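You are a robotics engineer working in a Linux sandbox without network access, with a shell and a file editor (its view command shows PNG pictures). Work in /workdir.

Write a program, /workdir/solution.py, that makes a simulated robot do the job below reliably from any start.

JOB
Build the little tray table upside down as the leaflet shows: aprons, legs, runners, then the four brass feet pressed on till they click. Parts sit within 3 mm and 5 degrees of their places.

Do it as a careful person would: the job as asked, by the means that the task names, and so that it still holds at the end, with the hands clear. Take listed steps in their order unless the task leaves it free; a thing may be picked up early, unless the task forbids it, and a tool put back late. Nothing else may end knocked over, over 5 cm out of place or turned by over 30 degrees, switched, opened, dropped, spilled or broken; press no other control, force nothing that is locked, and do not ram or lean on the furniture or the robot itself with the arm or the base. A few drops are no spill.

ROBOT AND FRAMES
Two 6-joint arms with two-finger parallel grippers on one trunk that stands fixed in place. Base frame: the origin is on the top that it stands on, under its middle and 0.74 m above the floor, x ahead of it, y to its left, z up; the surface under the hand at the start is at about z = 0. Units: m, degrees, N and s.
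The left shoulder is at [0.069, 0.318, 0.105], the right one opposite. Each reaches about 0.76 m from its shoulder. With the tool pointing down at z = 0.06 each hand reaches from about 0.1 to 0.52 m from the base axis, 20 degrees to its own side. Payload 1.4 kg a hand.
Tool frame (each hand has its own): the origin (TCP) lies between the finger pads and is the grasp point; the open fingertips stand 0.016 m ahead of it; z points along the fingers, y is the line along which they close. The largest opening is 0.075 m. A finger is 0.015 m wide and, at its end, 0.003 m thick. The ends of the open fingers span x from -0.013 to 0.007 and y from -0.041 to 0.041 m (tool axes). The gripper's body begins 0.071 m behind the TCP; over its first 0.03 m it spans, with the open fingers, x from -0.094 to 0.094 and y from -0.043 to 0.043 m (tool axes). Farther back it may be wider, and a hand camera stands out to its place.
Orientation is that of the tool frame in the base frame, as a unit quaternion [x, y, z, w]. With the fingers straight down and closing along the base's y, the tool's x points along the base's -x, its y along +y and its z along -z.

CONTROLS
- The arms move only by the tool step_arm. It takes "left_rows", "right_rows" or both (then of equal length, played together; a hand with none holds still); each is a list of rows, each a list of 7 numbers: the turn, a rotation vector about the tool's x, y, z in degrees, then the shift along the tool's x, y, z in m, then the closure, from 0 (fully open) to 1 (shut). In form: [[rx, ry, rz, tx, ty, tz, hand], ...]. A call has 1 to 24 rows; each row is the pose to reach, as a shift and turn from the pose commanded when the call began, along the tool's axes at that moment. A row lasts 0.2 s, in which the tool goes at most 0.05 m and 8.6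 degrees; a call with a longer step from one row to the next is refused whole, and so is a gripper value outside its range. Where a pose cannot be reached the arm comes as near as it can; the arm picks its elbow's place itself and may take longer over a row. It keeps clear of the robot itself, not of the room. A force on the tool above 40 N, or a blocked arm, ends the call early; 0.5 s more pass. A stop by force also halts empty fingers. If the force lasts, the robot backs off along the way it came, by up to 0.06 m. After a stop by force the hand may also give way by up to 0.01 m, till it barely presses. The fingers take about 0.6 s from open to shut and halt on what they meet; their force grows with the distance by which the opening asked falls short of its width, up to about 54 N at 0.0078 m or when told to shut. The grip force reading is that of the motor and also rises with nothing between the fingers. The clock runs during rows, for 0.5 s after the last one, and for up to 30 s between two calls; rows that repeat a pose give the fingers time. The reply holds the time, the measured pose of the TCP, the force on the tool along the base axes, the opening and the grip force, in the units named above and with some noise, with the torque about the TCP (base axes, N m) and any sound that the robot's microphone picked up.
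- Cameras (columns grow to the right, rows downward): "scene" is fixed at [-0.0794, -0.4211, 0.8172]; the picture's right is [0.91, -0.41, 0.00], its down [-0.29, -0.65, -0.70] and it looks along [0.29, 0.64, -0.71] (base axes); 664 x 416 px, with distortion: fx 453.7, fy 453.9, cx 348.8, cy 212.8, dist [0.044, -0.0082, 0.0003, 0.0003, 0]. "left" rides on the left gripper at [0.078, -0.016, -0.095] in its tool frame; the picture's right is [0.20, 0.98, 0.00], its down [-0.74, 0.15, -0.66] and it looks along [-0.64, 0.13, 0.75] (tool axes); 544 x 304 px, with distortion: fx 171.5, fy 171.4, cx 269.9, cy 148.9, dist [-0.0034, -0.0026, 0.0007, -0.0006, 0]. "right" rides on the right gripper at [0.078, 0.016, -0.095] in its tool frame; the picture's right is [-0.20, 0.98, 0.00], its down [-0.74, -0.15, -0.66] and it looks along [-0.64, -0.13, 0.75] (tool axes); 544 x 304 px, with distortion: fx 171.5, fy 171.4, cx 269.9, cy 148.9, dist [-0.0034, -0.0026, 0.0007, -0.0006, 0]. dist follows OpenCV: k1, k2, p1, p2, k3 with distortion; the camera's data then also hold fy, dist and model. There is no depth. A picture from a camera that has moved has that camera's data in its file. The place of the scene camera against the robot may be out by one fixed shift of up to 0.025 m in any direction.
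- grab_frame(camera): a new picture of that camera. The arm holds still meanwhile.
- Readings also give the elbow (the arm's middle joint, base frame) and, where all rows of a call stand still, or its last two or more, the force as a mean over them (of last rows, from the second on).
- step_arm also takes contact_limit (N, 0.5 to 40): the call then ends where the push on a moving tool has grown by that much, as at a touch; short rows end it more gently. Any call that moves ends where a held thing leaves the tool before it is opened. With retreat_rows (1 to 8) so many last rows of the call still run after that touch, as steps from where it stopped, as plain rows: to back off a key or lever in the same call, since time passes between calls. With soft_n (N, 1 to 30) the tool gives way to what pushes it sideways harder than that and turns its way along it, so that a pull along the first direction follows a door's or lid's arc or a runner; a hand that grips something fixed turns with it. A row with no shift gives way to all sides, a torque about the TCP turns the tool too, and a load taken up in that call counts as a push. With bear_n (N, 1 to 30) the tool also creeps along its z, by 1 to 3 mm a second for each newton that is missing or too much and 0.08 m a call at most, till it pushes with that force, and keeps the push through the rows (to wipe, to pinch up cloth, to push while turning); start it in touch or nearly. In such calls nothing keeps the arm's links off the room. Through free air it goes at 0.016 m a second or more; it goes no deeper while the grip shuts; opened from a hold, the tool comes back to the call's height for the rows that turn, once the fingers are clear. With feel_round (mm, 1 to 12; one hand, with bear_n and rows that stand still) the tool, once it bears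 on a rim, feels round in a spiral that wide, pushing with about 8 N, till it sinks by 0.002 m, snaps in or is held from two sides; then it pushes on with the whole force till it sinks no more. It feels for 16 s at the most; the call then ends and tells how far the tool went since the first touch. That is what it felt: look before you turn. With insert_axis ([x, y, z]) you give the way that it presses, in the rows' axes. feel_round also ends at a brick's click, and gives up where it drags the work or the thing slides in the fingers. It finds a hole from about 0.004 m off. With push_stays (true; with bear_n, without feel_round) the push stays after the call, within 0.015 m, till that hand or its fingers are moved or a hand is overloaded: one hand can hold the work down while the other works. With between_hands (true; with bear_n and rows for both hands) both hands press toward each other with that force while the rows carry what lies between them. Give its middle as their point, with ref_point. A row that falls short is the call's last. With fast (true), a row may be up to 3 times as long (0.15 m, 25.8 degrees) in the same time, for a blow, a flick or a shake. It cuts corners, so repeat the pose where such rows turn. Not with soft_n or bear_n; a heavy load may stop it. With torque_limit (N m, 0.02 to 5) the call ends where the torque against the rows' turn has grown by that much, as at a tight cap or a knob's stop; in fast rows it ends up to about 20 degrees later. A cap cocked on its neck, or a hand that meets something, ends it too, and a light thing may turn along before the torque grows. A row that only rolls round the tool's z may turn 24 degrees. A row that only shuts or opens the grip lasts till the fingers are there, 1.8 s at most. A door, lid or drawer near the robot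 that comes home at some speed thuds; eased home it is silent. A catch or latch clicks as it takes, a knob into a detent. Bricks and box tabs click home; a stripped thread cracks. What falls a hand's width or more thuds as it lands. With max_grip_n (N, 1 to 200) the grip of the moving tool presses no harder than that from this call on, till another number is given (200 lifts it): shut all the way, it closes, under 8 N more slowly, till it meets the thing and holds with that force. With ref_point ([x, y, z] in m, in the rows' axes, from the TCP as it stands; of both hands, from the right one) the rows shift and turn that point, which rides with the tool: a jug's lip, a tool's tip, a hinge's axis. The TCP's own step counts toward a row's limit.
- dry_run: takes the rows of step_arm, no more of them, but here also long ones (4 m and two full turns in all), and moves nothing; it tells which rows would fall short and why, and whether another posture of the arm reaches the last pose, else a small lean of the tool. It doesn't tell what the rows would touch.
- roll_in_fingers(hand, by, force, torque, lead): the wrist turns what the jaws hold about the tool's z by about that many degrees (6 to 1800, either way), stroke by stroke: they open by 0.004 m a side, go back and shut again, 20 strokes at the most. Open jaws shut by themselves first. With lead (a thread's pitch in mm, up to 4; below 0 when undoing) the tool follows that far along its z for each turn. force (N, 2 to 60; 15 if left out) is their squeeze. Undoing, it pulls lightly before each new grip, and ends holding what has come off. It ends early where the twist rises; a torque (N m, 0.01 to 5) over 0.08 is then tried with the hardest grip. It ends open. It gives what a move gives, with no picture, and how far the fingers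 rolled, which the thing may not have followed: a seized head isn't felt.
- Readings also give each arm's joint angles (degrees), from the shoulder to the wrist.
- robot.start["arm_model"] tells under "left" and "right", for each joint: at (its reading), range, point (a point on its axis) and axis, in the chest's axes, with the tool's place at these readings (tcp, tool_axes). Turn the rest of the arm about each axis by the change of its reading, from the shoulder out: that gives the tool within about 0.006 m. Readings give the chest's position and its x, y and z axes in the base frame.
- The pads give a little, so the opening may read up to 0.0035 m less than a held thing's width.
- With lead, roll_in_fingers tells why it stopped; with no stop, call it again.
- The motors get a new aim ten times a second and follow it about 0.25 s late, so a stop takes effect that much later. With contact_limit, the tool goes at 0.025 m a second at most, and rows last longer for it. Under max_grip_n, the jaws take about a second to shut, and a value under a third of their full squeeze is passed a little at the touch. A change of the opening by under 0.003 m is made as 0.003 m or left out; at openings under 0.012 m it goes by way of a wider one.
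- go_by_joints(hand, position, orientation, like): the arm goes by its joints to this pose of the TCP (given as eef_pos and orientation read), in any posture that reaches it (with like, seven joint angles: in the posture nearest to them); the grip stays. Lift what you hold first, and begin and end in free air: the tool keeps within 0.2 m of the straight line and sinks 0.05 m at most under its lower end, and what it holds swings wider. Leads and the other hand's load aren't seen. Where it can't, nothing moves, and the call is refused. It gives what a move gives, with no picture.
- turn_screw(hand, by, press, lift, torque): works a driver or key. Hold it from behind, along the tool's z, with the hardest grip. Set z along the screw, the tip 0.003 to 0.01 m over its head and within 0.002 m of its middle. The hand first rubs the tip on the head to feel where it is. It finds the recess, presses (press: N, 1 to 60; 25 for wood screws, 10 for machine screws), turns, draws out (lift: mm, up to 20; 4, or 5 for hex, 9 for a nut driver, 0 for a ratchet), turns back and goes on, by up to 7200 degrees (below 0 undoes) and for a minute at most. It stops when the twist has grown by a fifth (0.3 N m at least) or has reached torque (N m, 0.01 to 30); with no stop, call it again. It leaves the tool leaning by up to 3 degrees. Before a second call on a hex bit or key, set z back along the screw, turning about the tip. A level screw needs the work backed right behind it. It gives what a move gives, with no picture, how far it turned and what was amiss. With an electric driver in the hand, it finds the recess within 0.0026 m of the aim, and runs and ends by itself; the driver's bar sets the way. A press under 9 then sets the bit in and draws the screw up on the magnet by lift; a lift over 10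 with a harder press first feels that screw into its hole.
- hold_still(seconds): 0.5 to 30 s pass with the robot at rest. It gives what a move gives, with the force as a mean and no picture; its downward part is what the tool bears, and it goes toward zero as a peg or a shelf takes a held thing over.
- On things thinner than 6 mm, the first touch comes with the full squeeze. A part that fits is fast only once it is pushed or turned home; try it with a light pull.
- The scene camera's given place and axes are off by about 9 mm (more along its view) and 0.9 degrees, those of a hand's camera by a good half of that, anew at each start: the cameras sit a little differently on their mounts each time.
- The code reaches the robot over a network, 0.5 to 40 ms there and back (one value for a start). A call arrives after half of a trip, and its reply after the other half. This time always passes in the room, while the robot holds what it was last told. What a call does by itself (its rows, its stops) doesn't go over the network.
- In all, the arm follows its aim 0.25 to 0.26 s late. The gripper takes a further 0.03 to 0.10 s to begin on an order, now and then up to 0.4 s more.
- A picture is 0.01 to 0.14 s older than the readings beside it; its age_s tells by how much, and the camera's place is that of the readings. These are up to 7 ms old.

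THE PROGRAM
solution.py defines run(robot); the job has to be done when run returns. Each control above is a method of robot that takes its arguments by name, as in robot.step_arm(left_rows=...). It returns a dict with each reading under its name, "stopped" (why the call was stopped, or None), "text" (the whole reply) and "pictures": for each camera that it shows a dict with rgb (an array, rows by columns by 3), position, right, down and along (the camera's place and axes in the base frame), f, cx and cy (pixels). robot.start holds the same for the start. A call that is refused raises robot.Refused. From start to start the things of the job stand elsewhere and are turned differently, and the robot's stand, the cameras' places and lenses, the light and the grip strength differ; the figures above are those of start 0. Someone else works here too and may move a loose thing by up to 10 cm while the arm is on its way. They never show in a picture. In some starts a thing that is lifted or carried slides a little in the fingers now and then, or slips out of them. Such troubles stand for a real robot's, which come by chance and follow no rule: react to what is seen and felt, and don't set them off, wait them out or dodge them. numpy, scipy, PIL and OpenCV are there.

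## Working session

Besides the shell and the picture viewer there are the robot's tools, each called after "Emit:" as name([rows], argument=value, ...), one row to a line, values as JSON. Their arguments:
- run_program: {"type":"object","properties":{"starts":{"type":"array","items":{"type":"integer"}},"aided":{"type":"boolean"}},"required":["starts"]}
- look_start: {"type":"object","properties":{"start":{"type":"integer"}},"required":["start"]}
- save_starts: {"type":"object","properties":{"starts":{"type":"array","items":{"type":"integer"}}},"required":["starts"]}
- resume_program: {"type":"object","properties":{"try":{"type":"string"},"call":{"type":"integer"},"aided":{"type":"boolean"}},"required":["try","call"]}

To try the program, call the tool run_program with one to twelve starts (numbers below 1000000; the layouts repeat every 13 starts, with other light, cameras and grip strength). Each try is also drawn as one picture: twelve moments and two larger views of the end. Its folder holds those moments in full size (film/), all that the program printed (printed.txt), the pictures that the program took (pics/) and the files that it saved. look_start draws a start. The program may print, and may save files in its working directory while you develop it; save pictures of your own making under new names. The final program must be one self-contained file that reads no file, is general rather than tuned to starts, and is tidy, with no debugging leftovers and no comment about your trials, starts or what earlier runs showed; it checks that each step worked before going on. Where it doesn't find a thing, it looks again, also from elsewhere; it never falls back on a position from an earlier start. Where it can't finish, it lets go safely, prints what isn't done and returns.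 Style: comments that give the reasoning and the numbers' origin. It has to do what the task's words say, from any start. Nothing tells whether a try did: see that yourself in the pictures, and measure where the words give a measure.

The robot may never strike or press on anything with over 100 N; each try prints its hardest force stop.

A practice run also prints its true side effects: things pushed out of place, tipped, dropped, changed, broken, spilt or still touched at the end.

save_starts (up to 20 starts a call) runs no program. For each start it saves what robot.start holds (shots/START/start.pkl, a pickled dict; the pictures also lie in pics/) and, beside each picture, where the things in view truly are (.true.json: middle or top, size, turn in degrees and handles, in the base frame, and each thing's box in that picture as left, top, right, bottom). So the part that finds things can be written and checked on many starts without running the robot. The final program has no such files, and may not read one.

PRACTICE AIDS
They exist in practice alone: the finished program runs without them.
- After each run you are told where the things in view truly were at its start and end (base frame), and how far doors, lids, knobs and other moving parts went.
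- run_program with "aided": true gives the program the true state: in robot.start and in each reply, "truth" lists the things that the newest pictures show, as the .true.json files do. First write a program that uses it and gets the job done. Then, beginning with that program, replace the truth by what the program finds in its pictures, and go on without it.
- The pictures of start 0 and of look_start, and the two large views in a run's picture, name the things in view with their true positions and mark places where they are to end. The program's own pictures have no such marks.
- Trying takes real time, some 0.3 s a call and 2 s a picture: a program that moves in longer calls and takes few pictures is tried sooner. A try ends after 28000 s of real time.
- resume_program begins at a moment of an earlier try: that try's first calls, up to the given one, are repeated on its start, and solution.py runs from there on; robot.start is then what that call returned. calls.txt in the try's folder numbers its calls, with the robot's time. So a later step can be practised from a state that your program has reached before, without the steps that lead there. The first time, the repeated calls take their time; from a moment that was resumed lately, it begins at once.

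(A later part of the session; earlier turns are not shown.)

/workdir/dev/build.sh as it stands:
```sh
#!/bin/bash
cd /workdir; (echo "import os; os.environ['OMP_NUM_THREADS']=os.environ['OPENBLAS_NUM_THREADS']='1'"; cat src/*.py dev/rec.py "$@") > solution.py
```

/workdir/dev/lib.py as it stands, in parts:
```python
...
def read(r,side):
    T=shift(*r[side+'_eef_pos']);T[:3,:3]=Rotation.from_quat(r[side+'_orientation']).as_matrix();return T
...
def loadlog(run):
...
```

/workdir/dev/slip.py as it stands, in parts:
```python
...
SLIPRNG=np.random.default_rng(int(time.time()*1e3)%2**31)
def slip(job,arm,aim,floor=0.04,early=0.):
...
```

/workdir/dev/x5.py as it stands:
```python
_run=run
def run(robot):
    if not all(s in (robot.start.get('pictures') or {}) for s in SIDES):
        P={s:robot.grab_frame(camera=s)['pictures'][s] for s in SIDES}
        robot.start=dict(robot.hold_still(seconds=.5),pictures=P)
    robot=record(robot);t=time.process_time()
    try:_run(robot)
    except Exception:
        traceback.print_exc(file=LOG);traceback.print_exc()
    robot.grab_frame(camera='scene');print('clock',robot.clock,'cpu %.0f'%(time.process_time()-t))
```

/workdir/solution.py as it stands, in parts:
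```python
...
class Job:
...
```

```bash
cd /workdir/dev; W=190 ./L 021_start55 440 560 | grep -v "found" | cut -c1-190 | head -30; W=190 ./L 021_start61 105 240 | grep -E "MOVE|stock|short apron" | head; cat > t.py <<'E'
from lib import *
log=loadlog('021_start61')
for i in (138,139,140):
    n,k,r=log[i];print(i,n,r['left_eef_pos'],r['left_joint angles'],[l for l in r['text'].split('\n') if 'reach' in l or 'short' in l])
log=loadlog('021_start55')
for i in (450,452):
    n,k,r=log[i];print(i,n,r['left_eef_pos'],r['left_joint angles'],r['left_ft_force'],r['left_ft_torque'],read(r,'left')[:3,:3].round(2))
E
python3 t.py; grep -B1 -A4 "^ 451" ../runs/021_start55/log.txt | cut -c1-100; grep "pic " ../runs/021_start55/log.txt | tail -1
```

```text
 440  800.2 press 14 [0.4557 0.3417] 0.65 [-0.2, 0.4, 14.6] False
 441  801.8  !! step_arm snap None
 441  801.8 press 18 [-0.0152  0.1782] -0.24 [0.5, 0.8, 19.7] True
 444  805.0 MOVE foot left  [433.28 537.53   4.54] [ 82.  66. 119.] final 3.27 [  0.   -10.     0.     2.78   0.   -19.3 ] 30.0
 448  811.6 check foot 44 0.86 True 0.46 457.0
 451  817.4 check foot 44 0.8 True 0.54 598.0
 451  817.4 over part [-0.6112  0.2368]
 453  821.7 at part [0.8  0.79 4.65]
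 453  821.7 SETBACK something is in the fingers' way at a foot
 524  948.4 stock cpu 24 toN ruT loT ruT shT shT loT foT foT foT leT leT leT leT baN leN apN leN foN 
 524  948.4 MOVE foot left  [432.36 537.16   5.68] [ 82.  66. 119.] final 4.7 [  0.   -30.     0.     8.     0.   -19.36] 30.0
 527  967.9 check foot 45 0.79 True 0.48 464.0
 530  976.1 check foot 45 0.82 True 0.6 632.0
 530  976.1 over part [-0.33 -0.96]
 532  980.4 at part [-0.1841 -0.6    -0.479 ]
 535  983.0 MOVE foot left held [433.91 536.12  37.67] [ 82.  66. 119.] final 1.54 [  0.05 -29.89   0.19   8.26  -0.05 -18.78] 30.0
 537  985.7 peg [ 0.1715 -0.6783]
 539  989.7 peg [ 0.17 -0.75]
 539  989.7 seen 0 [-0.22  0.19  0.14 -1.22 -1.2  11.13]
 541  993.3 peg [ 0.53 -0.86]
 541  993.3 seen 0 [ 0.09  0.11 -0.4  -0.01 -0.81 12.13]
 542  996.8 lowered [-0.03  0.02 -0.01  1.78  0.19  4.41]
 543  999.3 lowered [ 0.29 -0.37 -0.3   2.16  0.15  1.36]
 544  999.3 down [ 0.19 -0.3  -0.14  1.52  0.4   1.35] 1.43
 545 1001.0 press 10 [ 0.61 -0.81] 0.38 [0.8, 0.9, 10.2] False
 546 1002.6 press 14 [-0.148  -0.1762] 0.01 [0.3, -1.6, 14.0] False
 547 1004.1  !! step_arm snap None
 547 1004.1 press 18 [-1.65 -1.03] -1.13 [0.8, -1.5, 16.6] True
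 112  229.1 MOVE long apron left  [355.57 -25.41   5.59] [ 0. 66. 11.] final 3.15 [  7.85   0.   179.83 -43.39  -0.   -28.96] 16.0
 125  246.2 MOVE long apron left held [354.57 -24.77  42.37] [ 0. 66. 11.] final 3.04 [  8.09  -0.2  179.8  -43.78   0.18 -28.08] 16.0
 213  397.2 found short apron [265.7  -21.64   5.17] [-0.04 -0.08 10.  ] 0.61 0.65 41.87 True
 213  397.2 found short apron [220.14 -19.62   4.83] [-0.03 -0.04 10.  ] 0.53 0.56 29.79 True
 213  397.2 stock cpu 36 toN loT baN leN apN leN ruN ruN loT shN shN foN foN foN foN leN leN leN leN 
 213  397.2 MOVE short apron left  [265.8  -21.62   5.12] [-108.    0.   11.] final 3.2 [  0.    0.  180.   -0.   -0.  -28.5] 16.0
 217  434.8 check short apron 139 0.74 True 0.74 2406.0
 220  440.9 check short apron 79 0.53 True 0.8 1733.0
 227  451.2 MOVE short apron left held [266.15 -21.38  40.44] [-108.    0.   11.] final 0.63 [  0.07  -0.14 179.93  -0.97   0.09 -28.4 ] 16.0
138 step_arm [0.1752, 0.3235, 0.0363] [-0.5, -33.7, 0.0, 147.5, 67.0, 82.7, -85.6] []
139 step_arm [0.1744, 0.3231, 0.0647] [-0.3, -34.9, 0.0, 141.4, 74.1, 82.7, -85.6] []
140 step_arm [0.1463, 0.316, 0.0903] [-0.5, -38.1, 0.0, 137.1, 79.4, 83.8, -49.2] ["left hand out of reach, approached as far as the arm can: row 6 (row 6: the arm would meet the robot's body; short by 0.005 m and 5.0 degrees)"]
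450 step_arm [0.4266, 0.5315, 0.0538] [-31.4, 42.5, 0.0, 61.7, 70.9, 84.7, -30.5] [-2.6, -1.8, -1.3] [0.05, -0.03, 0.0] [[-0.99 -0.01  0.12]
 [-0.01  1.   -0.04]
 [-0.12 -0.04 -0.99]]
452 step_arm [0.4284, 0.5315, 0.0269] [-31.3, 42.8, 0.0, 67.3, 64.6, 84.6, -30.6] [-1.7, -1.6, 0.3] [-0.04, -0.01, 0.01] [[-0.99 -0.    0.13]
 [-0.01  1.   -0.03]
 [-0.13 -0.03 -0.99]]
        fit foot  44 q0.80 s0.7   [ 0.  -0.  -0.   0.5 -0.6 -0.1]
 451  817.4 check foot 44 0.8 True 0.54 598.0
 451  817.4 over part [-0.6112  0.2368]
      pic 155 left w29.7
        fit foot  44 q0.82 s1.5   [-0.   0.  -0.1  0.6 -1.1 -0.1]
 453  821.7 at part [0.8  0.79 4.65]
 453  821.7 SETBACK something is in the fingers' way at a foot
      pic 191 left w16.5
```

```bash
cd /workdir/dev; cat > y8.py <<'E'
# practice only: the real job with injected drops
DROPS=set(SLIPRNG.choice(14,3,replace=False,p=np.array([1,1,1,1,2,2,2,2,3,3,2,2,2,2])/26).tolist())
_travel=Job.travel
def travel(self,arm,aim,floor=0.04):
    done=sum(t.parent is self.top for t in self.scene.things) if self.top else -1
    if arm.held and done in DROPS and sys._getframe(1).f_code.co_name=='work_in':
        DROPS.discard(done);slip(self,arm,aim,floor,early=0)
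    return _travel(self,arm,aim,floor)
import sys
Job.travel=travel
E
bash build.sh dev/slip.py dev/y8.py dev/x5.py; cd /tmp && python3 -c "exec(open('/workdir/solution.py').read())"
```

```text
(no output)
```

Emit:
run_program(starts=[62,63,64,65,66,69], aided=true)

```text
start 62: the program ran to its end; ended at 2259 s after 1034 calls; force stops 0; side effects: none; picture: runs/022_start62/film.png
truly, at the start (base frame, m): tray table top middle [0.294, 0.119, 0.009], turned -89.0 degrees; long apron middle [0.367, -0.162, 0.021], turned -90.0 degrees; short apron middle [0.298, -0.208, 0.021], turned -88.0 degrees; foot runner middle [0.249, 0.456, 0.016], turned -25.0 degrees; long apron middle [0.412, -0.162, 0.021], turned -90.0 degrees; short apron middle [0.322, -0.162, 0.021], turned -90.0 degrees; foot runner middle [0.2, -0.129, 0.019], turned -121.0 degrees; forked leg middle [0.375, 0.55, 0.064], turned -90.0 degrees; forked leg middle [0.375, 0.48, 0.064], turned -90.0 degrees; forked leg middle [0.375, 0.41, 0.064], turned -90.0 degrees; forked leg middle [0.375, 0.34, 0.064], turned -90.0 degrees; brass foot middle [0.452, 0.6, 0.007], turned 65.0 degrees; brass foot middle [0.418, 0.391, 0.012], turned -107.0 degrees; brass foot middle [0.376, 0.29, 0.007], turned -97.0 degrees; brass foot middle [0.172, 0.29, 0.007], turned 60.0 degrees; patchwork cloth middle [0.329, -0.433, 0.024], its own corners [[0.332, -0.445, 0.006], [0.3, -0.549, 0.006], [0.359, -0.396, 0.031], [0.298, -0.38, 0.014]], 15% lying open
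truly, at the end (base frame, m): tray table top middle [0.294, 0.119, 0.009], turned -89.0 degrees; long apron middle [0.36, 0.121, 0.027], turned -89.0 degrees; short apron middle [0.295, 0.012, 0.027], turned 1.0 degrees; foot runner middle [0.294, 0.038, 0.113], turned 1.0 degrees; long apron middle [0.228, 0.118, 0.027], turned -89.0 degrees; short apron middle [0.293, 0.227, 0.027], turned 1.0 degrees; foot runner middle [0.293, 0.201, 0.113], turned 1.0 degrees; forked leg middle [0.361, 0.038, 0.07], turned 91.0 degrees; forked leg middle [0.226, 0.2, 0.07], turned 91.0 degrees; forked leg middle [0.229, 0.037, 0.07], turned 92.0 degrees; forked leg middle [0.359, 0.202, 0.07], turned 91.0 degrees; brass foot middle [0.229, 0.037, 0.126], turned 7.0 degrees; brass foot middle [0.226, 0.2, 0.126], turned -107.0 degrees; brass foot middle [0.361, 0.038, 0.126], turned -7.0 degrees; brass foot middle [0.359, 0.202, 0.126], turned -1.0 degrees; flat bamboo basket middle [0.305, -0.445, 0.018], turned -90.0 degrees
Setback: slipped (injected)
Setback: slipped (injected)
Setback: slipped (injected)
Setback: no free way
Setback: the left arm stopped short (stopped in row 5 (left hand): the held thing left the tool; the commanded pose is now the measured one)
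The table is built.
clock 2259.2 cpu 690

start 63: the program ran to its end; ended at 3176 s after 1115 calls; force stops 0; side effects: none; picture: runs/022_start63/film.png
truly, at the start (base frame, m): tray table top middle [0.295, 0.23, 0.009], turned -90.0 degrees; long apron middle [0.365, -0.048, 0.021], turned -86.0 degrees; short apron middle [0.276, -0.054, 0.021], turned -86.0 degrees; foot runner middle [0.162, 0.478, 0.017], turned 19.0 degrees; long apron middle [0.41, -0.045, 0.021], turned -86.0 degrees; short apron middle [0.321, -0.051, 0.021], turned -86.0 degrees; foot runner middle [0.166, -0.016, 0.016], turned 55.0 degrees; forked leg middle [0.375, 0.65, 0.064], turned -90.0 degrees; forked leg middle [0.375, 0.58, 0.064], turned -90.0 degrees; forked leg middle [0.375, 0.51, 0.064], turned -90.0 degrees; forked leg middle [0.375, 0.44, 0.064], turned -90.0 degrees; brass foot middle [0.271, 0.67, 0.012], turned 62.0 degrees; brass foot middle [0.429, 0.355, 0.007], turned 91.0 degrees; brass foot middle [0.261, 0.386, 0.007], turned 42.0 degrees; brass foot middle [0.291, 0.538, 0.012], turned -160.0 degrees; patchwork cloth middle [0.329, -0.333, 0.024], its own corners [[0.332, -0.345, 0.006], [0.3, -0.449, 0.006], [0.359, -0.296, 0.031], [0.298, -0.28, 0.014]], 15% lying open
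truly, at the end (base frame, m): tray table top middle [0.295, 0.23, 0.009], turned -90.0 degrees; long apron middle [0.361, 0.23, 0.027], turned -90.0 degrees; short apron middle [0.295, 0.122, 0.027], turned 0.0 degrees; foot runner middle [0.162, 0.478, 0.017], turned 19.0 degrees; long apron middle [0.229, 0.23, 0.027], turned -90.0 degrees; short apron middle [0.283, 0.368, 0.012], turned 0.0 degrees; foot runner middle [0.166, -0.016, 0.016], turned 55.0 degrees; forked leg middle [0.375, 0.65, 0.064], turned -90.0 degrees; forked leg middle [0.375, 0.58, 0.064], turned -90.0 degrees; forked leg middle [0.375, 0.51, 0.064], turned -90.0 degrees; forked leg middle [0.376, 0.38, 0.026], turned -90.0 degrees; brass foot middle [0.429, 0.355, 0.007], turned 91.0 degrees; brass foot middle [0.261, 0.387, 0.007], turned 42.0 degrees; brass foot middle [0.291, 0.538, 0.012], turned -160.0 degrees; leg tray middle [0.31, 0.545, 0.012], turned -90.0 degrees
Setback: slipped (injected)
Setback: no short apron is in sight
Setback: no short apron is in sight
Setback: no short apron is in sight
Setback: no short apron is in sight
Setback: no short apron is in sight
Setback: no short apron is in sight
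Setback: no short apron is in sight
Setback: no short apron is in sight
Not fitted: 1 x short apron, 4 x leg, 2 x runner, 4 x foot
clock 3146.3 cpu 2044

start 64: the program ran to its end; ended at 1994 s after 882 calls; force stops 0; side effects: none; picture: runs/022_start64/film.png
truly, at the start (base frame, m): tray table top middle [0.295, 0.23, 0.009], turned -90.0 degrees; long apron middle [0.361, -0.074, 0.021], turned -87.0 degrees; short apron middle [0.271, -0.079, 0.021], turned -87.0 degrees; foot runner middle [0.202, 0.423, 0.019], turned 161.0 degrees; long apron middle [0.406, -0.072, 0.021], turned -87.0 degrees; short apron middle [0.316, -0.077, 0.021], turned -87.0 degrees; foot runner middle [0.175, -0.007, 0.019], turned 135.0 degrees; forked leg middle [0.375, 0.65, 0.064], turned -90.0 degrees; forked leg middle [0.375, 0.58, 0.064], turned -90.0 degrees; forked leg middle [0.375, 0.51, 0.064], turned -90.0 degrees; forked leg middle [0.375, 0.44, 0.064], turned -90.0 degrees; brass foot middle [0.173, 0.707, 0.007], turned -51.0 degrees; brass foot middle [0.462, 0.537, 0.007], turned -81.0 degrees; brass foot middle [0.2, 0.536, 0.012], turned -158.0 degrees; brass foot middle [0.331, 0.529, 0.012], turned -19.0 degrees; patchwork cloth middle [0.329, -0.333, 0.024], its own corners [[0.332, -0.345, 0.006], [0.3, -0.449, 0.006], [0.359, -0.296, 0.031], [0.298, -0.28, 0.014]], 15% lying open
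truly, at the end (base frame, m): tray table top middle [0.295, 0.23, 0.009], turned -90.0 degrees; long apron middle [0.361, 0.23, 0.027], turned -90.0 degrees; short apron middle [0.295, 0.122, 0.027], turned 0.0 degrees; foot runner middle [0.295, 0.148, 0.113], turned -180.0 degrees; long apron middle [0.229, 0.23, 0.027], turned -90.0 degrees; short apron middle [0.295, 0.338, 0.027], turned 0.0 degrees; foot runner middle [0.294, 0.312, 0.113], turned -180.0 degrees; forked leg middle [0.228, 0.312, 0.07], turned -90.0 degrees; forked leg middle [0.362, 0.148, 0.07], turned 90.0 degrees; forked leg middle [0.361, 0.312, 0.07], turned 90.0 degrees; forked leg middle [0.229, 0.148, 0.07], turned 90.0 degrees; brass foot middle [0.173, 0.707, 0.007], turned -51.0 degrees; brass foot middle [0.462, 0.537, 0.007], turned -81.0 degrees; brass foot middle [0.2, 0.536, 0.012], turned -158.0 degrees; brass foot middle [0.312, 0.595, 0.012], turned 19.0 degrees; leg tray middle [0.31, 0.545, 0.012], turned -90.0 degrees
Setback: slipped (injected)
Setback: slipped (injected)
Setback: slipped (injected)
Setback: something is in the way on the bench
Setback: something is in the way on the bench
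Setback: something is in the way on the bench
Setback: something is in the way on the bench
Setback: something is in the way on the bench
Setback: something is in the way on the bench
Setback: something is in the way on the bench
Setback: something is in the way on the bench
Not fitted: 4 x foot
clock 1993.7 cpu 620

start 65: the program ran to its end; ended at 2492 s after 1116 calls; force stops 0; side effects: none; picture: runs/022_start65/film.png
truly, at the start (base frame, m): tray table top middle [0.295, 0.228, 0.009], turned -95.0 degrees; long apron middle [0.36, -0.065, 0.021], turned -90.0 degrees; short apron middle [0.458, -0.07, 0.016], turned 81.0 degrees; foot runner middle [0.208, 0.591, 0.019], turned 93.0 degrees; long apron middle [0.405, -0.065, 0.021], turned -90.0 degrees; short apron middle [0.315, -0.065, 0.021], turned -90.0 degrees; foot runner middle [0.214, -0.099, 0.019], turned 106.0 degrees; forked leg middle [0.375, 0.65, 0.064], turned -90.0 degrees; forked leg middle [0.375, 0.58, 0.064], turned -90.0 degrees; forked leg middle [0.375, 0.51, 0.064], turned -90.0 degrees; forked leg middle [0.375, 0.44, 0.064], turned -90.0 degrees; brass foot middle [0.258, 0.63, 0.012], turned -22.0 degrees; brass foot middle [0.325, 0.559, 0.012], turned 100.0 degrees; brass foot middle [0.202, 0.42, 0.012], turned 34.0 degrees; brass foot middle [0.32, 0.44, 0.012], turned -120.0 degrees; patchwork cloth middle [0.329, -0.333, 0.024], its own corners [[0.332, -0.345, 0.006], [0.3, -0.449, 0.006], [0.359, -0.296, 0.031], [0.298, -0.28, 0.014]], 15% lying open
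truly, at the end (base frame, m): tray table top middle [0.295, 0.228, 0.009], turned -95.0 degrees; long apron middle [0.361, 0.222, 0.027], turned -95.0 degrees; short apron middle [0.286, 0.12, 0.027], turned -5.0 degrees; foot runner middle [0.288, 0.147, 0.113], turned -5.0 degrees; long apron middle [0.229, 0.233, 0.027], turned -95.0 degrees; short apron middle [0.304, 0.336, 0.027], turned -5.0 degrees; foot runner middle [0.301, 0.309, 0.113], turned 176.0 degrees; forked leg middle [0.236, 0.314, 0.07], turned 86.0 degrees; forked leg middle [0.223, 0.151, 0.07], turned 85.0 degrees; forked leg middle [0.367, 0.304, 0.07], turned 85.0 degrees; forked leg middle [0.354, 0.141, 0.07], turned 85.0 degrees; brass foot middle [0.367, 0.304, 0.126], turned -86.0 degrees; brass foot middle [0.354, 0.141, 0.126], turned -101.0 degrees; brass foot middle [0.223, 0.151, 0.126], turned 29.0 degrees; brass foot middle [0.236, 0.314, 0.126], turned -49.0 degrees; leg tray middle [0.31, 0.545, 0.012], turned -90.0 degrees
Setback: slipped (injected)
Setback: slipped (injected)
Setback: slipped (injected)
The table is built.
clock 2491.5 cpu 733

start 66: the program ran to its end; ended at 803 s after 365 calls; force stops 0; side effects: none; picture: runs/022_start66/film.png
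truly, at the start (base frame, m): tray table top middle [0.297, 0.127, 0.009], turned -95.0 degrees; long apron middle [0.367, -0.171, 0.021], turned -93.0 degrees; short apron middle [0.277, -0.166, 0.021], turned -93.0 degrees; foot runner middle [0.268, 0.491, 0.011], turned -89.0 degrees; long apron middle [0.412, -0.174, 0.021], turned -93.0 degrees; short apron middle [0.322, -0.168, 0.021], turned -93.0 degrees; foot runner middle [0.196, -0.12, 0.019], turned 81.0 degrees; forked leg middle [0.375, 0.55, 0.064], turned -90.0 degrees; forked leg middle [0.375, 0.48, 0.064], turned -90.0 degrees; forked leg middle [0.375, 0.41, 0.064], turned -90.0 degrees; forked leg middle [0.375, 0.34, 0.064], turned -90.0 degrees; brass foot middle [0.301, 0.608, 0.007], turned 86.0 degrees; brass foot middle [0.165, 0.39, 0.007], turned -131.0 degrees; brass foot middle [0.34, 0.448, 0.012], turned -93.0 degrees; brass foot middle [0.452, 0.425, 0.007], turned -15.0 degrees; patchwork cloth middle [0.329, -0.433, 0.024], its own corners [[0.332, -0.445, 0.006], [0.3, -0.549, 0.006], [0.359, -0.396, 0.031], [0.298, -0.38, 0.014]], 15% lying open
truly, at the end (base frame, m): tray table top middle [0.296, 0.127, 0.009], turned -95.0 degrees; long apron middle [0.362, 0.122, 0.027], turned -94.0 degrees; short apron middle [0.306, 0.235, 0.027], turned -5.0 degrees; foot runner middle [0.268, 0.491, 0.011], turned -89.0 degrees; long apron middle [0.231, 0.132, 0.027], turned -95.0 degrees; short apron middle [0.287, 0.02, 0.027], turned 175.0 degrees; foot runner middle [0.196, -0.12, 0.019], turned 81.0 degrees; forked leg middle [0.375, 0.55, 0.064], turned -90.0 degrees; forked leg middle [0.105, 0.12, 0.011], turned -30.0 degrees; forked leg middle [0.237, 0.214, 0.07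], turned -95.0 degrees; forked leg middle [0.369, 0.204, 0.07], turned 85.0 degrees; brass foot middle [0.301, 0.608, 0.007], turned 86.0 degrees; brass foot middle [0.165, 0.39, 0.007], turned -131.0 degrees; brass foot middle [0.34, 0.448, 0.012], turned -93.0 degrees; brass foot middle [0.452, 0.425, 0.007], turned -15.0 degrees; flat bamboo basket middle [0.305, -0.445, 0.018], turned -90.0 degrees
Setback: slipped (injected)
Setback: no free way
Setback: no free way
Setback: no free way
Setback: no free way
Setback: no free way
Setback: no free way
Setback: no free way
Setback: no free way
Not fitted: 2 x leg, 2 x runner, 4 x foot
clock 802.6 cpu 346

start 69: the program ran to its end; ended at 1797 s after 821 calls; force stops 0; side effects: none; picture: runs/022_start69/film.png
truly, at the start (base frame, m): tray table top middle [0.276, -0.179, 0.009], turned -157.0 degrees; long apron middle [0.36, -0.465, 0.021], turned -90.0 degrees; short apron middle [0.27, -0.465, 0.021], turned -90.0 degrees; foot runner middle [0.218, 0.079, 0.019], turned -105.0 degrees; long apron middle [0.405, -0.465, 0.021], turned -90.0 degrees; short apron middle [0.456, -0.373, 0.016], turned 90.0 degrees; foot runner middle [0.196, -0.493, 0.019], turned -120.0 degrees; forked leg middle [0.382, 0.252, 0.064], turned -91.0 degrees; forked leg middle [0.381, 0.182, 0.064], turned -91.0 degrees; forked leg middle [0.38, 0.112, 0.064], turned -91.0 degrees; forked leg middle [0.38, 0.042, 0.064], turned -91.0 degrees; brass foot middle [0.456, 0.295, 0.007], turned -76.0 degrees; brass foot middle [0.31, 0.155, 0.012], turned -157.0 degrees; brass foot middle [0.329, 0.086, 0.012], turned -148.0 degrees; brass foot middle [0.277, 0.114, 0.012], turned 24.0 degrees;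 leg tray middle [0.316, 0.147, 0.012], turned -91.0 degrees
truly, at the end (base frame, m): tray table top middle [0.276, -0.179, 0.009], turned -157.0 degrees; long apron middle [0.25, -0.118, 0.027], turned 22.0 degrees; short apron middle [0.27, -0.465, 0.021], turned -90.0 degrees; foot runner middle [0.218, 0.079, 0.019], turned -105.0 degrees; long apron middle [0.208, -0.041, 0.016], turned -180.0 degrees; short apron middle [0.456, -0.373, 0.016], turned 90.0 degrees; foot runner middle [0.196, -0.493, 0.019], turned -120.0 degrees; forked leg middle [0.382, 0.252, 0.064], turned -91.0 degrees; forked leg middle [0.381, 0.182, 0.064], turned -91.0 degrees; forked leg middle [0.38, 0.112, 0.064], turned -91.0 degrees; forked leg middle [0.38, 0.042, 0.064], turned -91.0 degrees; brass foot middle [0.456, 0.295, 0.007], turned -76.0 degrees; brass foot middle [0.31, 0.155, 0.012], turned -157.0 degrees; brass foot middle [0.329, 0.086, 0.012], turned -148.0 degrees; brass foot middle [0.277, 0.114, 0.012], turned 24.0 degrees; apron tray middle [0.31, -0.465, 0.008], turned -90.0 degrees
Setback: slipped (injected)
Setback: a long apron isn't where it was
Setback: a long apron isn't where it was
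Setback: a long apron isn't where it was
Setback: a long apron isn't where it was
Setback: a long apron isn't where it was
Setback: a long apron isn't where it was
Setback: a long apron isn't where it was
Setback: a long apron isn't where it was
Not fitted: 1 x long apron, 2 x short apron, 4 x leg, 2 x runner, 4 x foot
clock 1796.8 cpu 500
```

```bash
cd /workdir/dev; cat > S <<'E'
#!/bin/bash
W=${W:-175} ./L $1 $2 $3 | grep -v -E "^ *[0-9]+ +[0-9.]+ (check|over part|at part|hole|found .*True|found .* 10. *\] 0\.[0-9 .]* False|found (top|bask|leaf|.* tray)|seen|lowered|down|peg|press|released|stock|MOVE .* held .* final| !! step_arm snap)"
E
chmod +x S; echo == 63; ./S 022_start63 100 420; echo == 66; ./S 022_start66 230; echo == 69; ./S 022_start69 90 420
```

```text
== 63
 110  223.3 MOVE long apron left  [411.43 -49.37   4.62] [ 0. 66. 11.] final 1.82 [ 15.69   0.   179.32 -44.78  -0.   -29.3 ] 16.0
 133  257.2 MOVE short apron left  [276.29 -58.49   4.88] [-108.    0.   11.] final 3.18 [  7.85   0.   179.83  -1.39  -0.   -28.96] 16.0
 159  298.7 MOVE short apron left  [321.33 -55.4    4.41] [108.   0.  11.] final 3.95 [  7.85   0.   179.83  -1.39  -0.   -28.96] 16.0
 172  320.1 DROPPED short apron 16 17 [298.71 334.95  44.47]
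 174  322.2 SETBACK slipped (injected)
 256  490.8 fallen short apron [288. 362.  11.] 0/0.51 0/0.51 0/0.51 0/0.52 0/0.51 0/0.51 0/0.17 0/0.17
 267  539.2 fallen short apron [216. 364.  11.] 0/0.17 0/0.00 0/0.00 0/0.05 0/0.00 0/0.00 0/0.00 0/0.00
 278  586.8 fallen short apron [358. 364.  11.] 0/0.15 0/0.00 10/0.12 0/0.00 0/0.00 0/0.07 0/0.00 0/0.00
 288  632.9 fallen short apron [  12. -860.   11.] 0/0.00 0/0.00 0/0.06 0/0.00 0/0.00 0/0.00 0/0.00 0/0.00
 299  681.3 fallen leg [ 580. -516.   11.] 0/0.16 0/0.19 0/0.09 5/0.11 4/0.09 0/0.17 0/0.16 7/0.13
 299  681.3 TRUTH forked leg [0.376, 0.38, 0.026] 86 err [-1. 60. 37.] tilt 0 MISSED
 299  681.3 TRUTH short apron [0.283, 0.368, 0.012] 127 err [  12. -246.   15.] tilt 0 MISSED
 299  681.3 SETBACK no short apron is in sight
 377  876.7 fallen short apron [286. 364.  11.] 0/0.51 0/0.51 0/0.51 0/0.52 0/0.52 0/0.50 0/0.46 0/0.33
 388  924.3 fallen short apron [358. 364.  11.] 0/0.14 0/0.00 0/0.00 0/0.00 0/0.13 0/0.00 0/0.00 0/0.00
 399  971.9 fallen short apron [214. 364.  11.] 0/0.16 0/0.00 0/0.00 0/0.00 0/0.00 0/0.00 0/0.00 0/0.00
 410 1019.5 fallen short apron [288. 334.  50.] 0/0.29 0/0.34 0/0.30 0/0.37 0/0.10 0/0.19 0/0.07 0/0.25
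 420 1065.5 fallen leg [  12. -730.   26.] 0/0.09 0/0.00 0/0.00 0/0.00 0/0.00 0/0.00 0/0.00 0/0.00
== 66
 245  458.8 MOVE leg left  [371.24 479.82   4.94] [-82.  66.  11.] final 0.3 [  0.    0.  165.   -0.    0.  -73.5] 30.0
 257  480.4 DROPPED leg 8 32 [166.97 514.14  85.39]
 258  481.3 SETBACK slipped (injected)
 339  648.3 fallen leg [218. 458.  26.] 69/0.54 67/0.52 54/0.42 30/0.24 29/0.24 29/0.23 37/0.30 30/0.25
 339  648.3 found leg [245.86 503.01  28.62] [ 9.89  0.22 -1.47] 0.54 0.75 68.9 False
 339  648.3 TRUTH forked leg [0.219, 0.455, 0.02] 99 err [ 1. -1.  0.] tilt 98 
 339  648.3 MOVE leg left  [246.06 503.02  28.5 ]   19.02 [  0.  90.  -0. -11.   0. -20.] 34.0
 350  694.8 MOVE leg left held [246.56 503.6   64.36] [300. 100. 100.] hand over 8.75 [  0.38  90.05  -0.04 -11.79  -0.21 -19.94] 0.0
 350  694.8 SETBACK no free way
 351  713.1 MOVE leg left held [246.27 503.84 112.21] [300. 100. 100.] hand over 12.76 [  0.38  90.05  -0.04 -11.79  -0.21 -19.94] 0.0
 351  713.1 SETBACK no free way
 352  731.2 MOVE leg left held [246.05 503.69 162.42] [300. 100. 100.] hand over 16.76 [  0.38  90.05  -0.04 -11.79  -0.21 -19.94] 0.0
 352  731.2 SETBACK no free way
 354  749.9 MOVE leg left held [246.78 503.87 211.55] [300. 100. 100.] hand over 20.76 [  0.38  90.05  -0.04 -11.79  -0.21 -19.94] 0.0
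 354  749.9 SETBACK no free way
 354  749.9 MOVE leg left held [246.78 503.87 211.55] [300. 100. 100.] hand over 24.76 [  0.38  90.05  -0.04 -11.79  -0.21 -19.94] 0.0
 354  749.9 SETBACK no free way
 354  749.9 MOVE leg left held [246.78 503.87 211.55] [300. 100. 100.] hand over 28.76 [  0.38  90.05  -0.04 -11.79  -0.21 -19.94] 0.0
 354  749.9 SETBACK no free way
 354  749.9 MOVE leg left held [246.78 503.87 211.55] [300. 100. 100.] hand over 32.76 [  0.38  90.05  -0.04 -11.79  -0.21 -19.94] 0.0
 354  749.9 SETBACK no free way
 354  749.9 MOVE leg left held [246.78 503.87 211.55] [300. 100. 100.] hand over 36.76 [  0.38  90.05  -0.04 -11.79  -0.21 -19.94] 0.0
 354  749.9 SETBACK no free way
 358  787.5 put [-0.09 -0.02  0.15  7.96 -1.07 -1.98]
 359  791.6 put [-0.08  0.03  0.4   0.35 -1.    0.05]
== 69
 109  221.7 MOVE long apron right  [ 400.99 -466.31    3.91] [  0. -66.  11.] final 1.92 [   7.85    0.   -179.83  -40.61   -0.    -28.96] 16.0
 122  245.2 DROPPED long apron 15 18 [ 301.03 -247.25   45.78]
 124  247.2 SETBACK slipped (injected)
 207  423.1 fallen long apron [ 340. -288.   11.] 103/0.62 104/0.62 104/0.63 104/0.62 104/0.62 104/0.62 104/0.62 104/0.62
 207  423.1 found long apron [ 339.78 -300.47   11.53] [-0.84 -9.78  1.91] 0.63 0.77 104.35 False
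 207  423.1 TRUTH long apron [0.344, -0.284, 0.015] 79 err [ 2.  1. -0.] tilt 79 
 207  423.1 MOVE long apron right  [ 339.75 -300.65   11.62]   14.1 [-90.  -0.   0.  92. -11. -16.] 44.0
 218  470.6 MOVE long apron right held [ 339.77 -300.19   49.39] [250. 250.  60.] hand over 19.27 [-90.     0.02  -0.02  92.45 -11.2  -16.  ] 0.0
 236  510.7 MOVE long apron left held [249.38 248.53  93.44] [200. -40.   0.]  4.27 [ -0.02   5.03   0.06  19.64  -0.09 -28.84] 16.0
 242  531.8 put [ 0.25 -0.07  0.6  -2.55  0.3   8.86]
 243  535.9 put [ 0.69  0.17  0.11 -1.18  2.33  1.66]
 246  539.1 MOVE long apron right  [201.18 -42.33   1.66] [  0. -66.  11.] final 1.98 [  38.96    0.   -175.73  -35.24   -0.    -29.54] 16.0
 255  560.1 SETBACK a long apron isn't where it was
 328  696.1 MOVE long apron right  [201.94 -41.96   0.24] [  0. -66.  11.] final 2.0 [  38.96    0.   -175.73  -35.24   -0.    -29.54] 16.0
 335  738.5 SETBACK a long apron isn't where it was
 408  869.0 MOVE long apron right  [202.44 -41.82  -0.14] [  0. -66.  11.] final 2.01 [  38.96    0.   -175.73  -35.24   -0.    -29.54] 16.0
 415  911.4 SETBACK a long apron isn't where it was
```

```bash
cd /workdir/dev; echo == 64; ./S 022_start64 330 | grep -v "MOVE leg\|MOVE runner .* final" | head -42; echo == 69; W=130 ./LL 022_start69 247 256 | tail -22; echo == 62;  ./S 022_start62 | grep -v "MOVE [a-z ]* \(left\|right\)  .* final"
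```

```text
== 64
 348  728.7 DROPPED leg 5 8 [361.41 327.    71.59]
 349  729.7 SETBACK slipped (injected)
 437  927.6 fallen leg [406. 514.  11.] 57/0.57 59/0.59 60/0.60 58/0.58 58/0.58 58/0.58 59/0.59 58/0.58
 437  927.6 found leg [413.07 458.86  16.1 ] [-0.24  9.99 -0.21] 0.6 0.78 59.53 False
 437  927.6 TRUTH forked leg [0.415, 0.513, 0.016] 92 err [ 0.  0. -1.] tilt 91 
 437  927.6 TRUTH foot runner [0.175, -0.007, 0.019] 11 err [-0. -1. -1.] tilt 11 
 452  988.1 put [ 0.35  0.06  0.18  0.38  6.94 -1.42]
 453  992.3 put [-0.99 -0.04 -0.02 -0.83 -0.69  4.04]
 540 1177.4 fallen leg [100. 122.  11.] 71/0.62 72/0.63 72/0.63 72/0.62 72/0.63 72/0.63 72/0.63 72/0.63
 540 1177.4 found leg [147.03  94.36  12.25] [ -0.08 -10.    -0.3 ] 0.63 0.77 72.4 False
 540 1177.4 TRUTH forked leg [0.106, 0.121, 0.011] 92 err [ 1.  0. -0.] tilt 92 
 540 1177.4 TRUTH foot runner [0.175, -0.007, 0.019] 11 err [-0. -0. -1.] tilt 11 
 715 1541.0 MOVE foot left  [319.89 532.12   4.5 ] [ 82. -66. 119.] final 1.55 [  -5.89   -2.44 -134.89   -0.99   -0.99  -18.96] 30.0
 729 1566.3  !! step_arm thud None
 729 1566.3 DROPPED foot 10 23 [163.22 482.11 233.37]
 730 1567.2 SETBACK slipped (injected)
 812 1743.8 fallen foot [298. 446.  11.] 26/0.93 26/0.93 26/0.91 22/0.79 22/0.79 22/0.77 13/0.47 9/0.34
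 812 1743.8 found foot [304.95 443.61  14.22] [-10.  -0.   0.] 0.93 0.44 25.85 False
 812 1743.8 TRUTH brass foot [0.309, 0.443, 0.014] 90 err [ 0. -0.  0.] tilt 90 
 812 1743.8 MOVE foot left  [304.93 443.56  14.18]   15.73 [  83.11    0.   -159.66    6.55    0.    -11.09] 30.0
 827 1785.7 MOVE foot left held [304.48 444.45  50.15] [298.52 482.56  11.15]  12.96 [  82.66    0.1  -159.74    8.      0.08  -10.56] 0.0
 831 1804.5 put [ 0.46  0.57 -0.3  -3.44 -0.13  5.21]
 832 1808.6 put [ 0.13 -1.11  0.93 -1.36  1.09  6.72]
 832 1808.6 SETBACK something is in the way on the bench
 833 1810.8 MOVE foot left held [299.25 481.33  65.28] [297.44 601.47  11.12]  12.97 [  82.68    0.08 -159.75    8.02    0.08  -10.58] 0.0
 836 1828.2 put [ 0.22  0.3  -0.06 -3.86  0.38  6.55]
 837 1832.4 put [ 0.41 -1.23  0.53 -1.36  0.83  6.52]
 837 1832.4 SETBACK something is in the way on the bench
 838 1834.5 MOVE foot left held [298.69 600.62  62.83] [297.44 561.47  11.1 ]  12.98 [  82.68    0.08 -159.75    8.02    0.08  -10.61] 0.0
 841 1849.1 put [ 0.21 -0.14  0.33 -4.55  0.13  6.86]
 842 1853.2 put [ 0.44 -1.13  0.65 -1.94  0.54  6.51]
 842 1853.2 SETBACK something is in the way on the bench
 843 1855.4 MOVE foot left held [297.89 559.35  64.15] [298.52 522.56  11.11]  12.99 [  82.67    0.08 -159.75    8.01    0.08  -10.6 ] 0.0
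 846 1869.8 put [ 0.14  0.01  0.4  -4.46  0.26  5.79]
 847 1873.9 put [ 0.28 -1.03  0.96 -2.05  0.45  6.45]
 847 1873.9 SETBACK something is in the way on the bench
 848 1876.1 MOVE foot left held [298.13 520.87  64.51] [297.44 481.47  11.14]  13.08 [  82.68    0.08 -159.75    8.      0.08  -10.57] 0.0
 851 1890.5 put [ 0.46  0.4  -0.1  -4.32 -0.73  5.85]
 852 1894.6 put [ 0.57 -1.75  0.66 -0.8   1.03  6.96]
 852 1894.6 SETBACK something is in the way on the bench
 853 1896.8 MOVE foot left held [298.68 478.18  65.23] [297.44 521.47  11.16]  13.11 [  82.67    0.08 -159.75    7.99    0.08  -10.55] 0.0
 856 1911.2 put [ 0.11  0.    0.26 -2.84  0.26  7.49]
== 69
 252  554.0 check long apron 127 0.65 True 0.74 1535.0
      pic 87 right w16.0
        fit top  309 q0.91 s1.0   [-0.1 -0.   0.   0.  -0.   0.2]
        fit long apron  85 q0.37 s0.3   [-0.  -0.   0.   0.1 -0.  -0.2]
 255  560.1 check long apron 85 0.37 True 0.34 1051.0
 255  560.1 SETBACK a long apron isn't where it was
== 62
  83  150.0 found runner [252.91 452.5    9.99] [ 0.54 -0.62  9.97] 0.76 0.74 80.77 False
 118  236.7 DROPPED long apron 0 14 [ 362.64 -173.35   79.73]
 119  237.6 SETBACK slipped (injected)
 203  410.4 fallen long apron [ 358. -168.   11.] 93/0.67 93/0.67 92/0.66 93/0.67 93/0.67 93/0.67 93/0.67 93/0.67
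 203  410.4 found long apron [ 341.13 -167.94   18.67] [-0.02 10.    0.05] 0.67 0.65 93.42 False
 203  410.4 TRUTH long apron [0.359, -0.162, 0.019] 90 err [ 2.  0. -0.] tilt 90 
 203  410.4 MOVE long apron right  [ 341.09 -167.78   18.6 ]   10.8 [   0.   -127.28  127.28   75.      8.    -16.  ] 44.0
 216  462.0 MOVE long apron right held [ 340.22 -169.23   54.79] [350. 200. 100.] hand over 3.4 [   0.39 -127.13  127.31   75.49    7.5   -16.13] 0.0
 294  613.3 SLID [ 0.02  0.62  0.02 -0.61  0.01 -3.74] 0.48
 343  698.0  !! step_arm thud None
 343  698.0 DROPPED leg 15 20 [274.41 208.34  91.53]
 344  699.3 SETBACK slipped (injected)
 428  879.7 fallen leg [294. 362.  11.] 68/0.57 69/0.58 68/0.57 69/0.58 69/0.58 69/0.58 68/0.57 70/0.59
 428  879.7 found leg [329.17 317.44  17.05] [  0.12 -10.    -0.26] 0.59 0.75 69.8 False
 428  879.7 TRUTH forked leg [0.29, 0.367, 0.016] 92 err [-1. -0. -0.] tilt 92 
 428  879.7 MOVE leg left  [329.34 317.53  17.15]   15.56 [-46.72  46.72  80.93  -0.    -6.93 -77.5 ] 30.0
 444  939.2 MOVE leg left held [328.76 317.16  53.33] [300.05 520.08   5.02]  11.69 [-46.75  46.48  81.08   0.06  -7.93 -76.62] 0.0
 448  956.8 put [-0.34 -0.08 -0.2   0.74  0.16  5.09]
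 449  960.9 put [ 0.55 -0.08  0.2  -0.01  1.58 -1.62]
 550 1145.1  !! step_arm thud None
 550 1145.1 DROPPED runner 11 13 [294.41 196.57 152.88]
 551 1146.2 SETBACK slipped (injected)
 635 1322.2 fallen runner [302. 264.  11.] 83/0.66 83/0.65 83/0.66 83/0.66 83/0.66 58/0.50 55/0.47 54/0.47
 635 1322.2 found runner [301.81 269.73  11.96] [-0.02 10.    0.02] 0.66 0.72 83.42 False
 635 1322.2 TRUTH foot runner [0.3, 0.268, 0.012] 90 err [-1. -0. -0.] tilt 90 
 635 1322.2 MOVE runner left  [301.22 269.65  11.93]   14.23 [ 90.   0.  -0. -45.  11.  -6.] 24.0
 646 1369.4 MOVE runner left held [301.72 270.17  48.46] [ 250. -250.  100.] hand over 3.89 [ 90.01  -0.27   0.07 -45.51  10.88  -6.08] 0.0
 663 1413.6 SETBACK no free way
 665 1445.9 MOVE runner right held [ 247.52 -250.09  182.75] [160.  80.   0.]  8.59 [  0.12 -14.95   0.2   19.84  -0.11 -18.87] 36.0
 671 1465.8 put [-0.27 -0.09  0.46 -0.21  0.2   8.15]
 672 1470.0 put [-0.16 -0.19  0.23  0.73  0.33 -0.33]
 759 1663.2 fallen runner [164.  74.  11.] 68/0.75 68/0.75 68/0.75 68/0.75 68/0.75 68/0.75 68/0.75 68/0.75
 774 1720.8  !! step_arm None stopped in row 5 (left hand): the held thing left the tool; the commanded pose is now the measured one
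 774 1720.8 SETBACK the left arm stopped short (stopped in row 5 (left hand): the held thing left the tool; the commanded pose is now the measured one)
 860 1896.2 fallen runner [196. -94.  26.] 101/0.68 101/0.68 101/0.68 101/0.68 100/0.68 101/0.68 101/0.68 101/0.68
 860 1896.2 found runner [198.84 -95.44  15.12] [ 0.52 -1.48  9.88] 0.68 0.77 101.09 False
 872 1952.8 fallen runner [162.  74.  11.] 72/0.75 71/0.74 71/0.74 71/0.74 71/0.74 71/0.74 71/0.73 71/0.73
```

```bash
cd /workdir; wc -l src/*; ls dev; cat dev/build.sh
```

```text
   187 src/a_geometry.py
   242 src/b_shapes.py
   202 src/c_vision.py
   246 src/d_filter.py
   287 src/e_motion.py
   323 src/f_finding.py
   114 src/g_plan.py
   733 src/h_work.py
  2334 total
L
LL
S
base.py
build.sh
c1.py
c2.py
c3.py
c4.py
cal.pkl
crop.py
d1.py
div.py
e1.py
e2.py
e3.py
e4.py
ed.py
f1.py
f2.py
f3.py
fake.py
k1.py
k2.py
k3.py
k4.py
kin0.py
l1.py
l2.py
lag.npy
legfits.pkl
lib.py
m1.py
m2.py
m3.py
m4.py
m5.py
m6.py
m7.py
meas.pkl
mont.py
multi.py
n1.py
n2.py
n3.py
n4.py
n5.py
n6.py
n7.py
p1.py
p2.py
pf.py
pl.py
r1.py
r2.py
rec.py
rf.py
rs.py
s1.py
show.py
slip.py
src015
src018
sv.py
t.py
t1.py
t2.py
t3.py
t4.py
u1.py
u2.py
u3.py
u4.py
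u5.py
u6.py
u7.py
u8.py
u9.py
v015.py
v1.py
v2.py
v3.py
v4.py
v5.py
w1.py
w2.py
w3.py
w4.py
w5.py
x1.py
x2.py
x3.py
x4.py
x5.py
y1.py
y2.py
y3.py
y4.py
y5.py
y6.py
y7.py
y8.py
z1.py
z2.py
z3.py
z4.py
z5.py
#!/bin/bash
cd /workdir; (echo "import os; os.environ['OMP_NUM_THREADS']=os.environ['OPENBLAS_NUM_THREADS']='1'"; cat src/*.py dev/rec.py "$@") > solution.py
```

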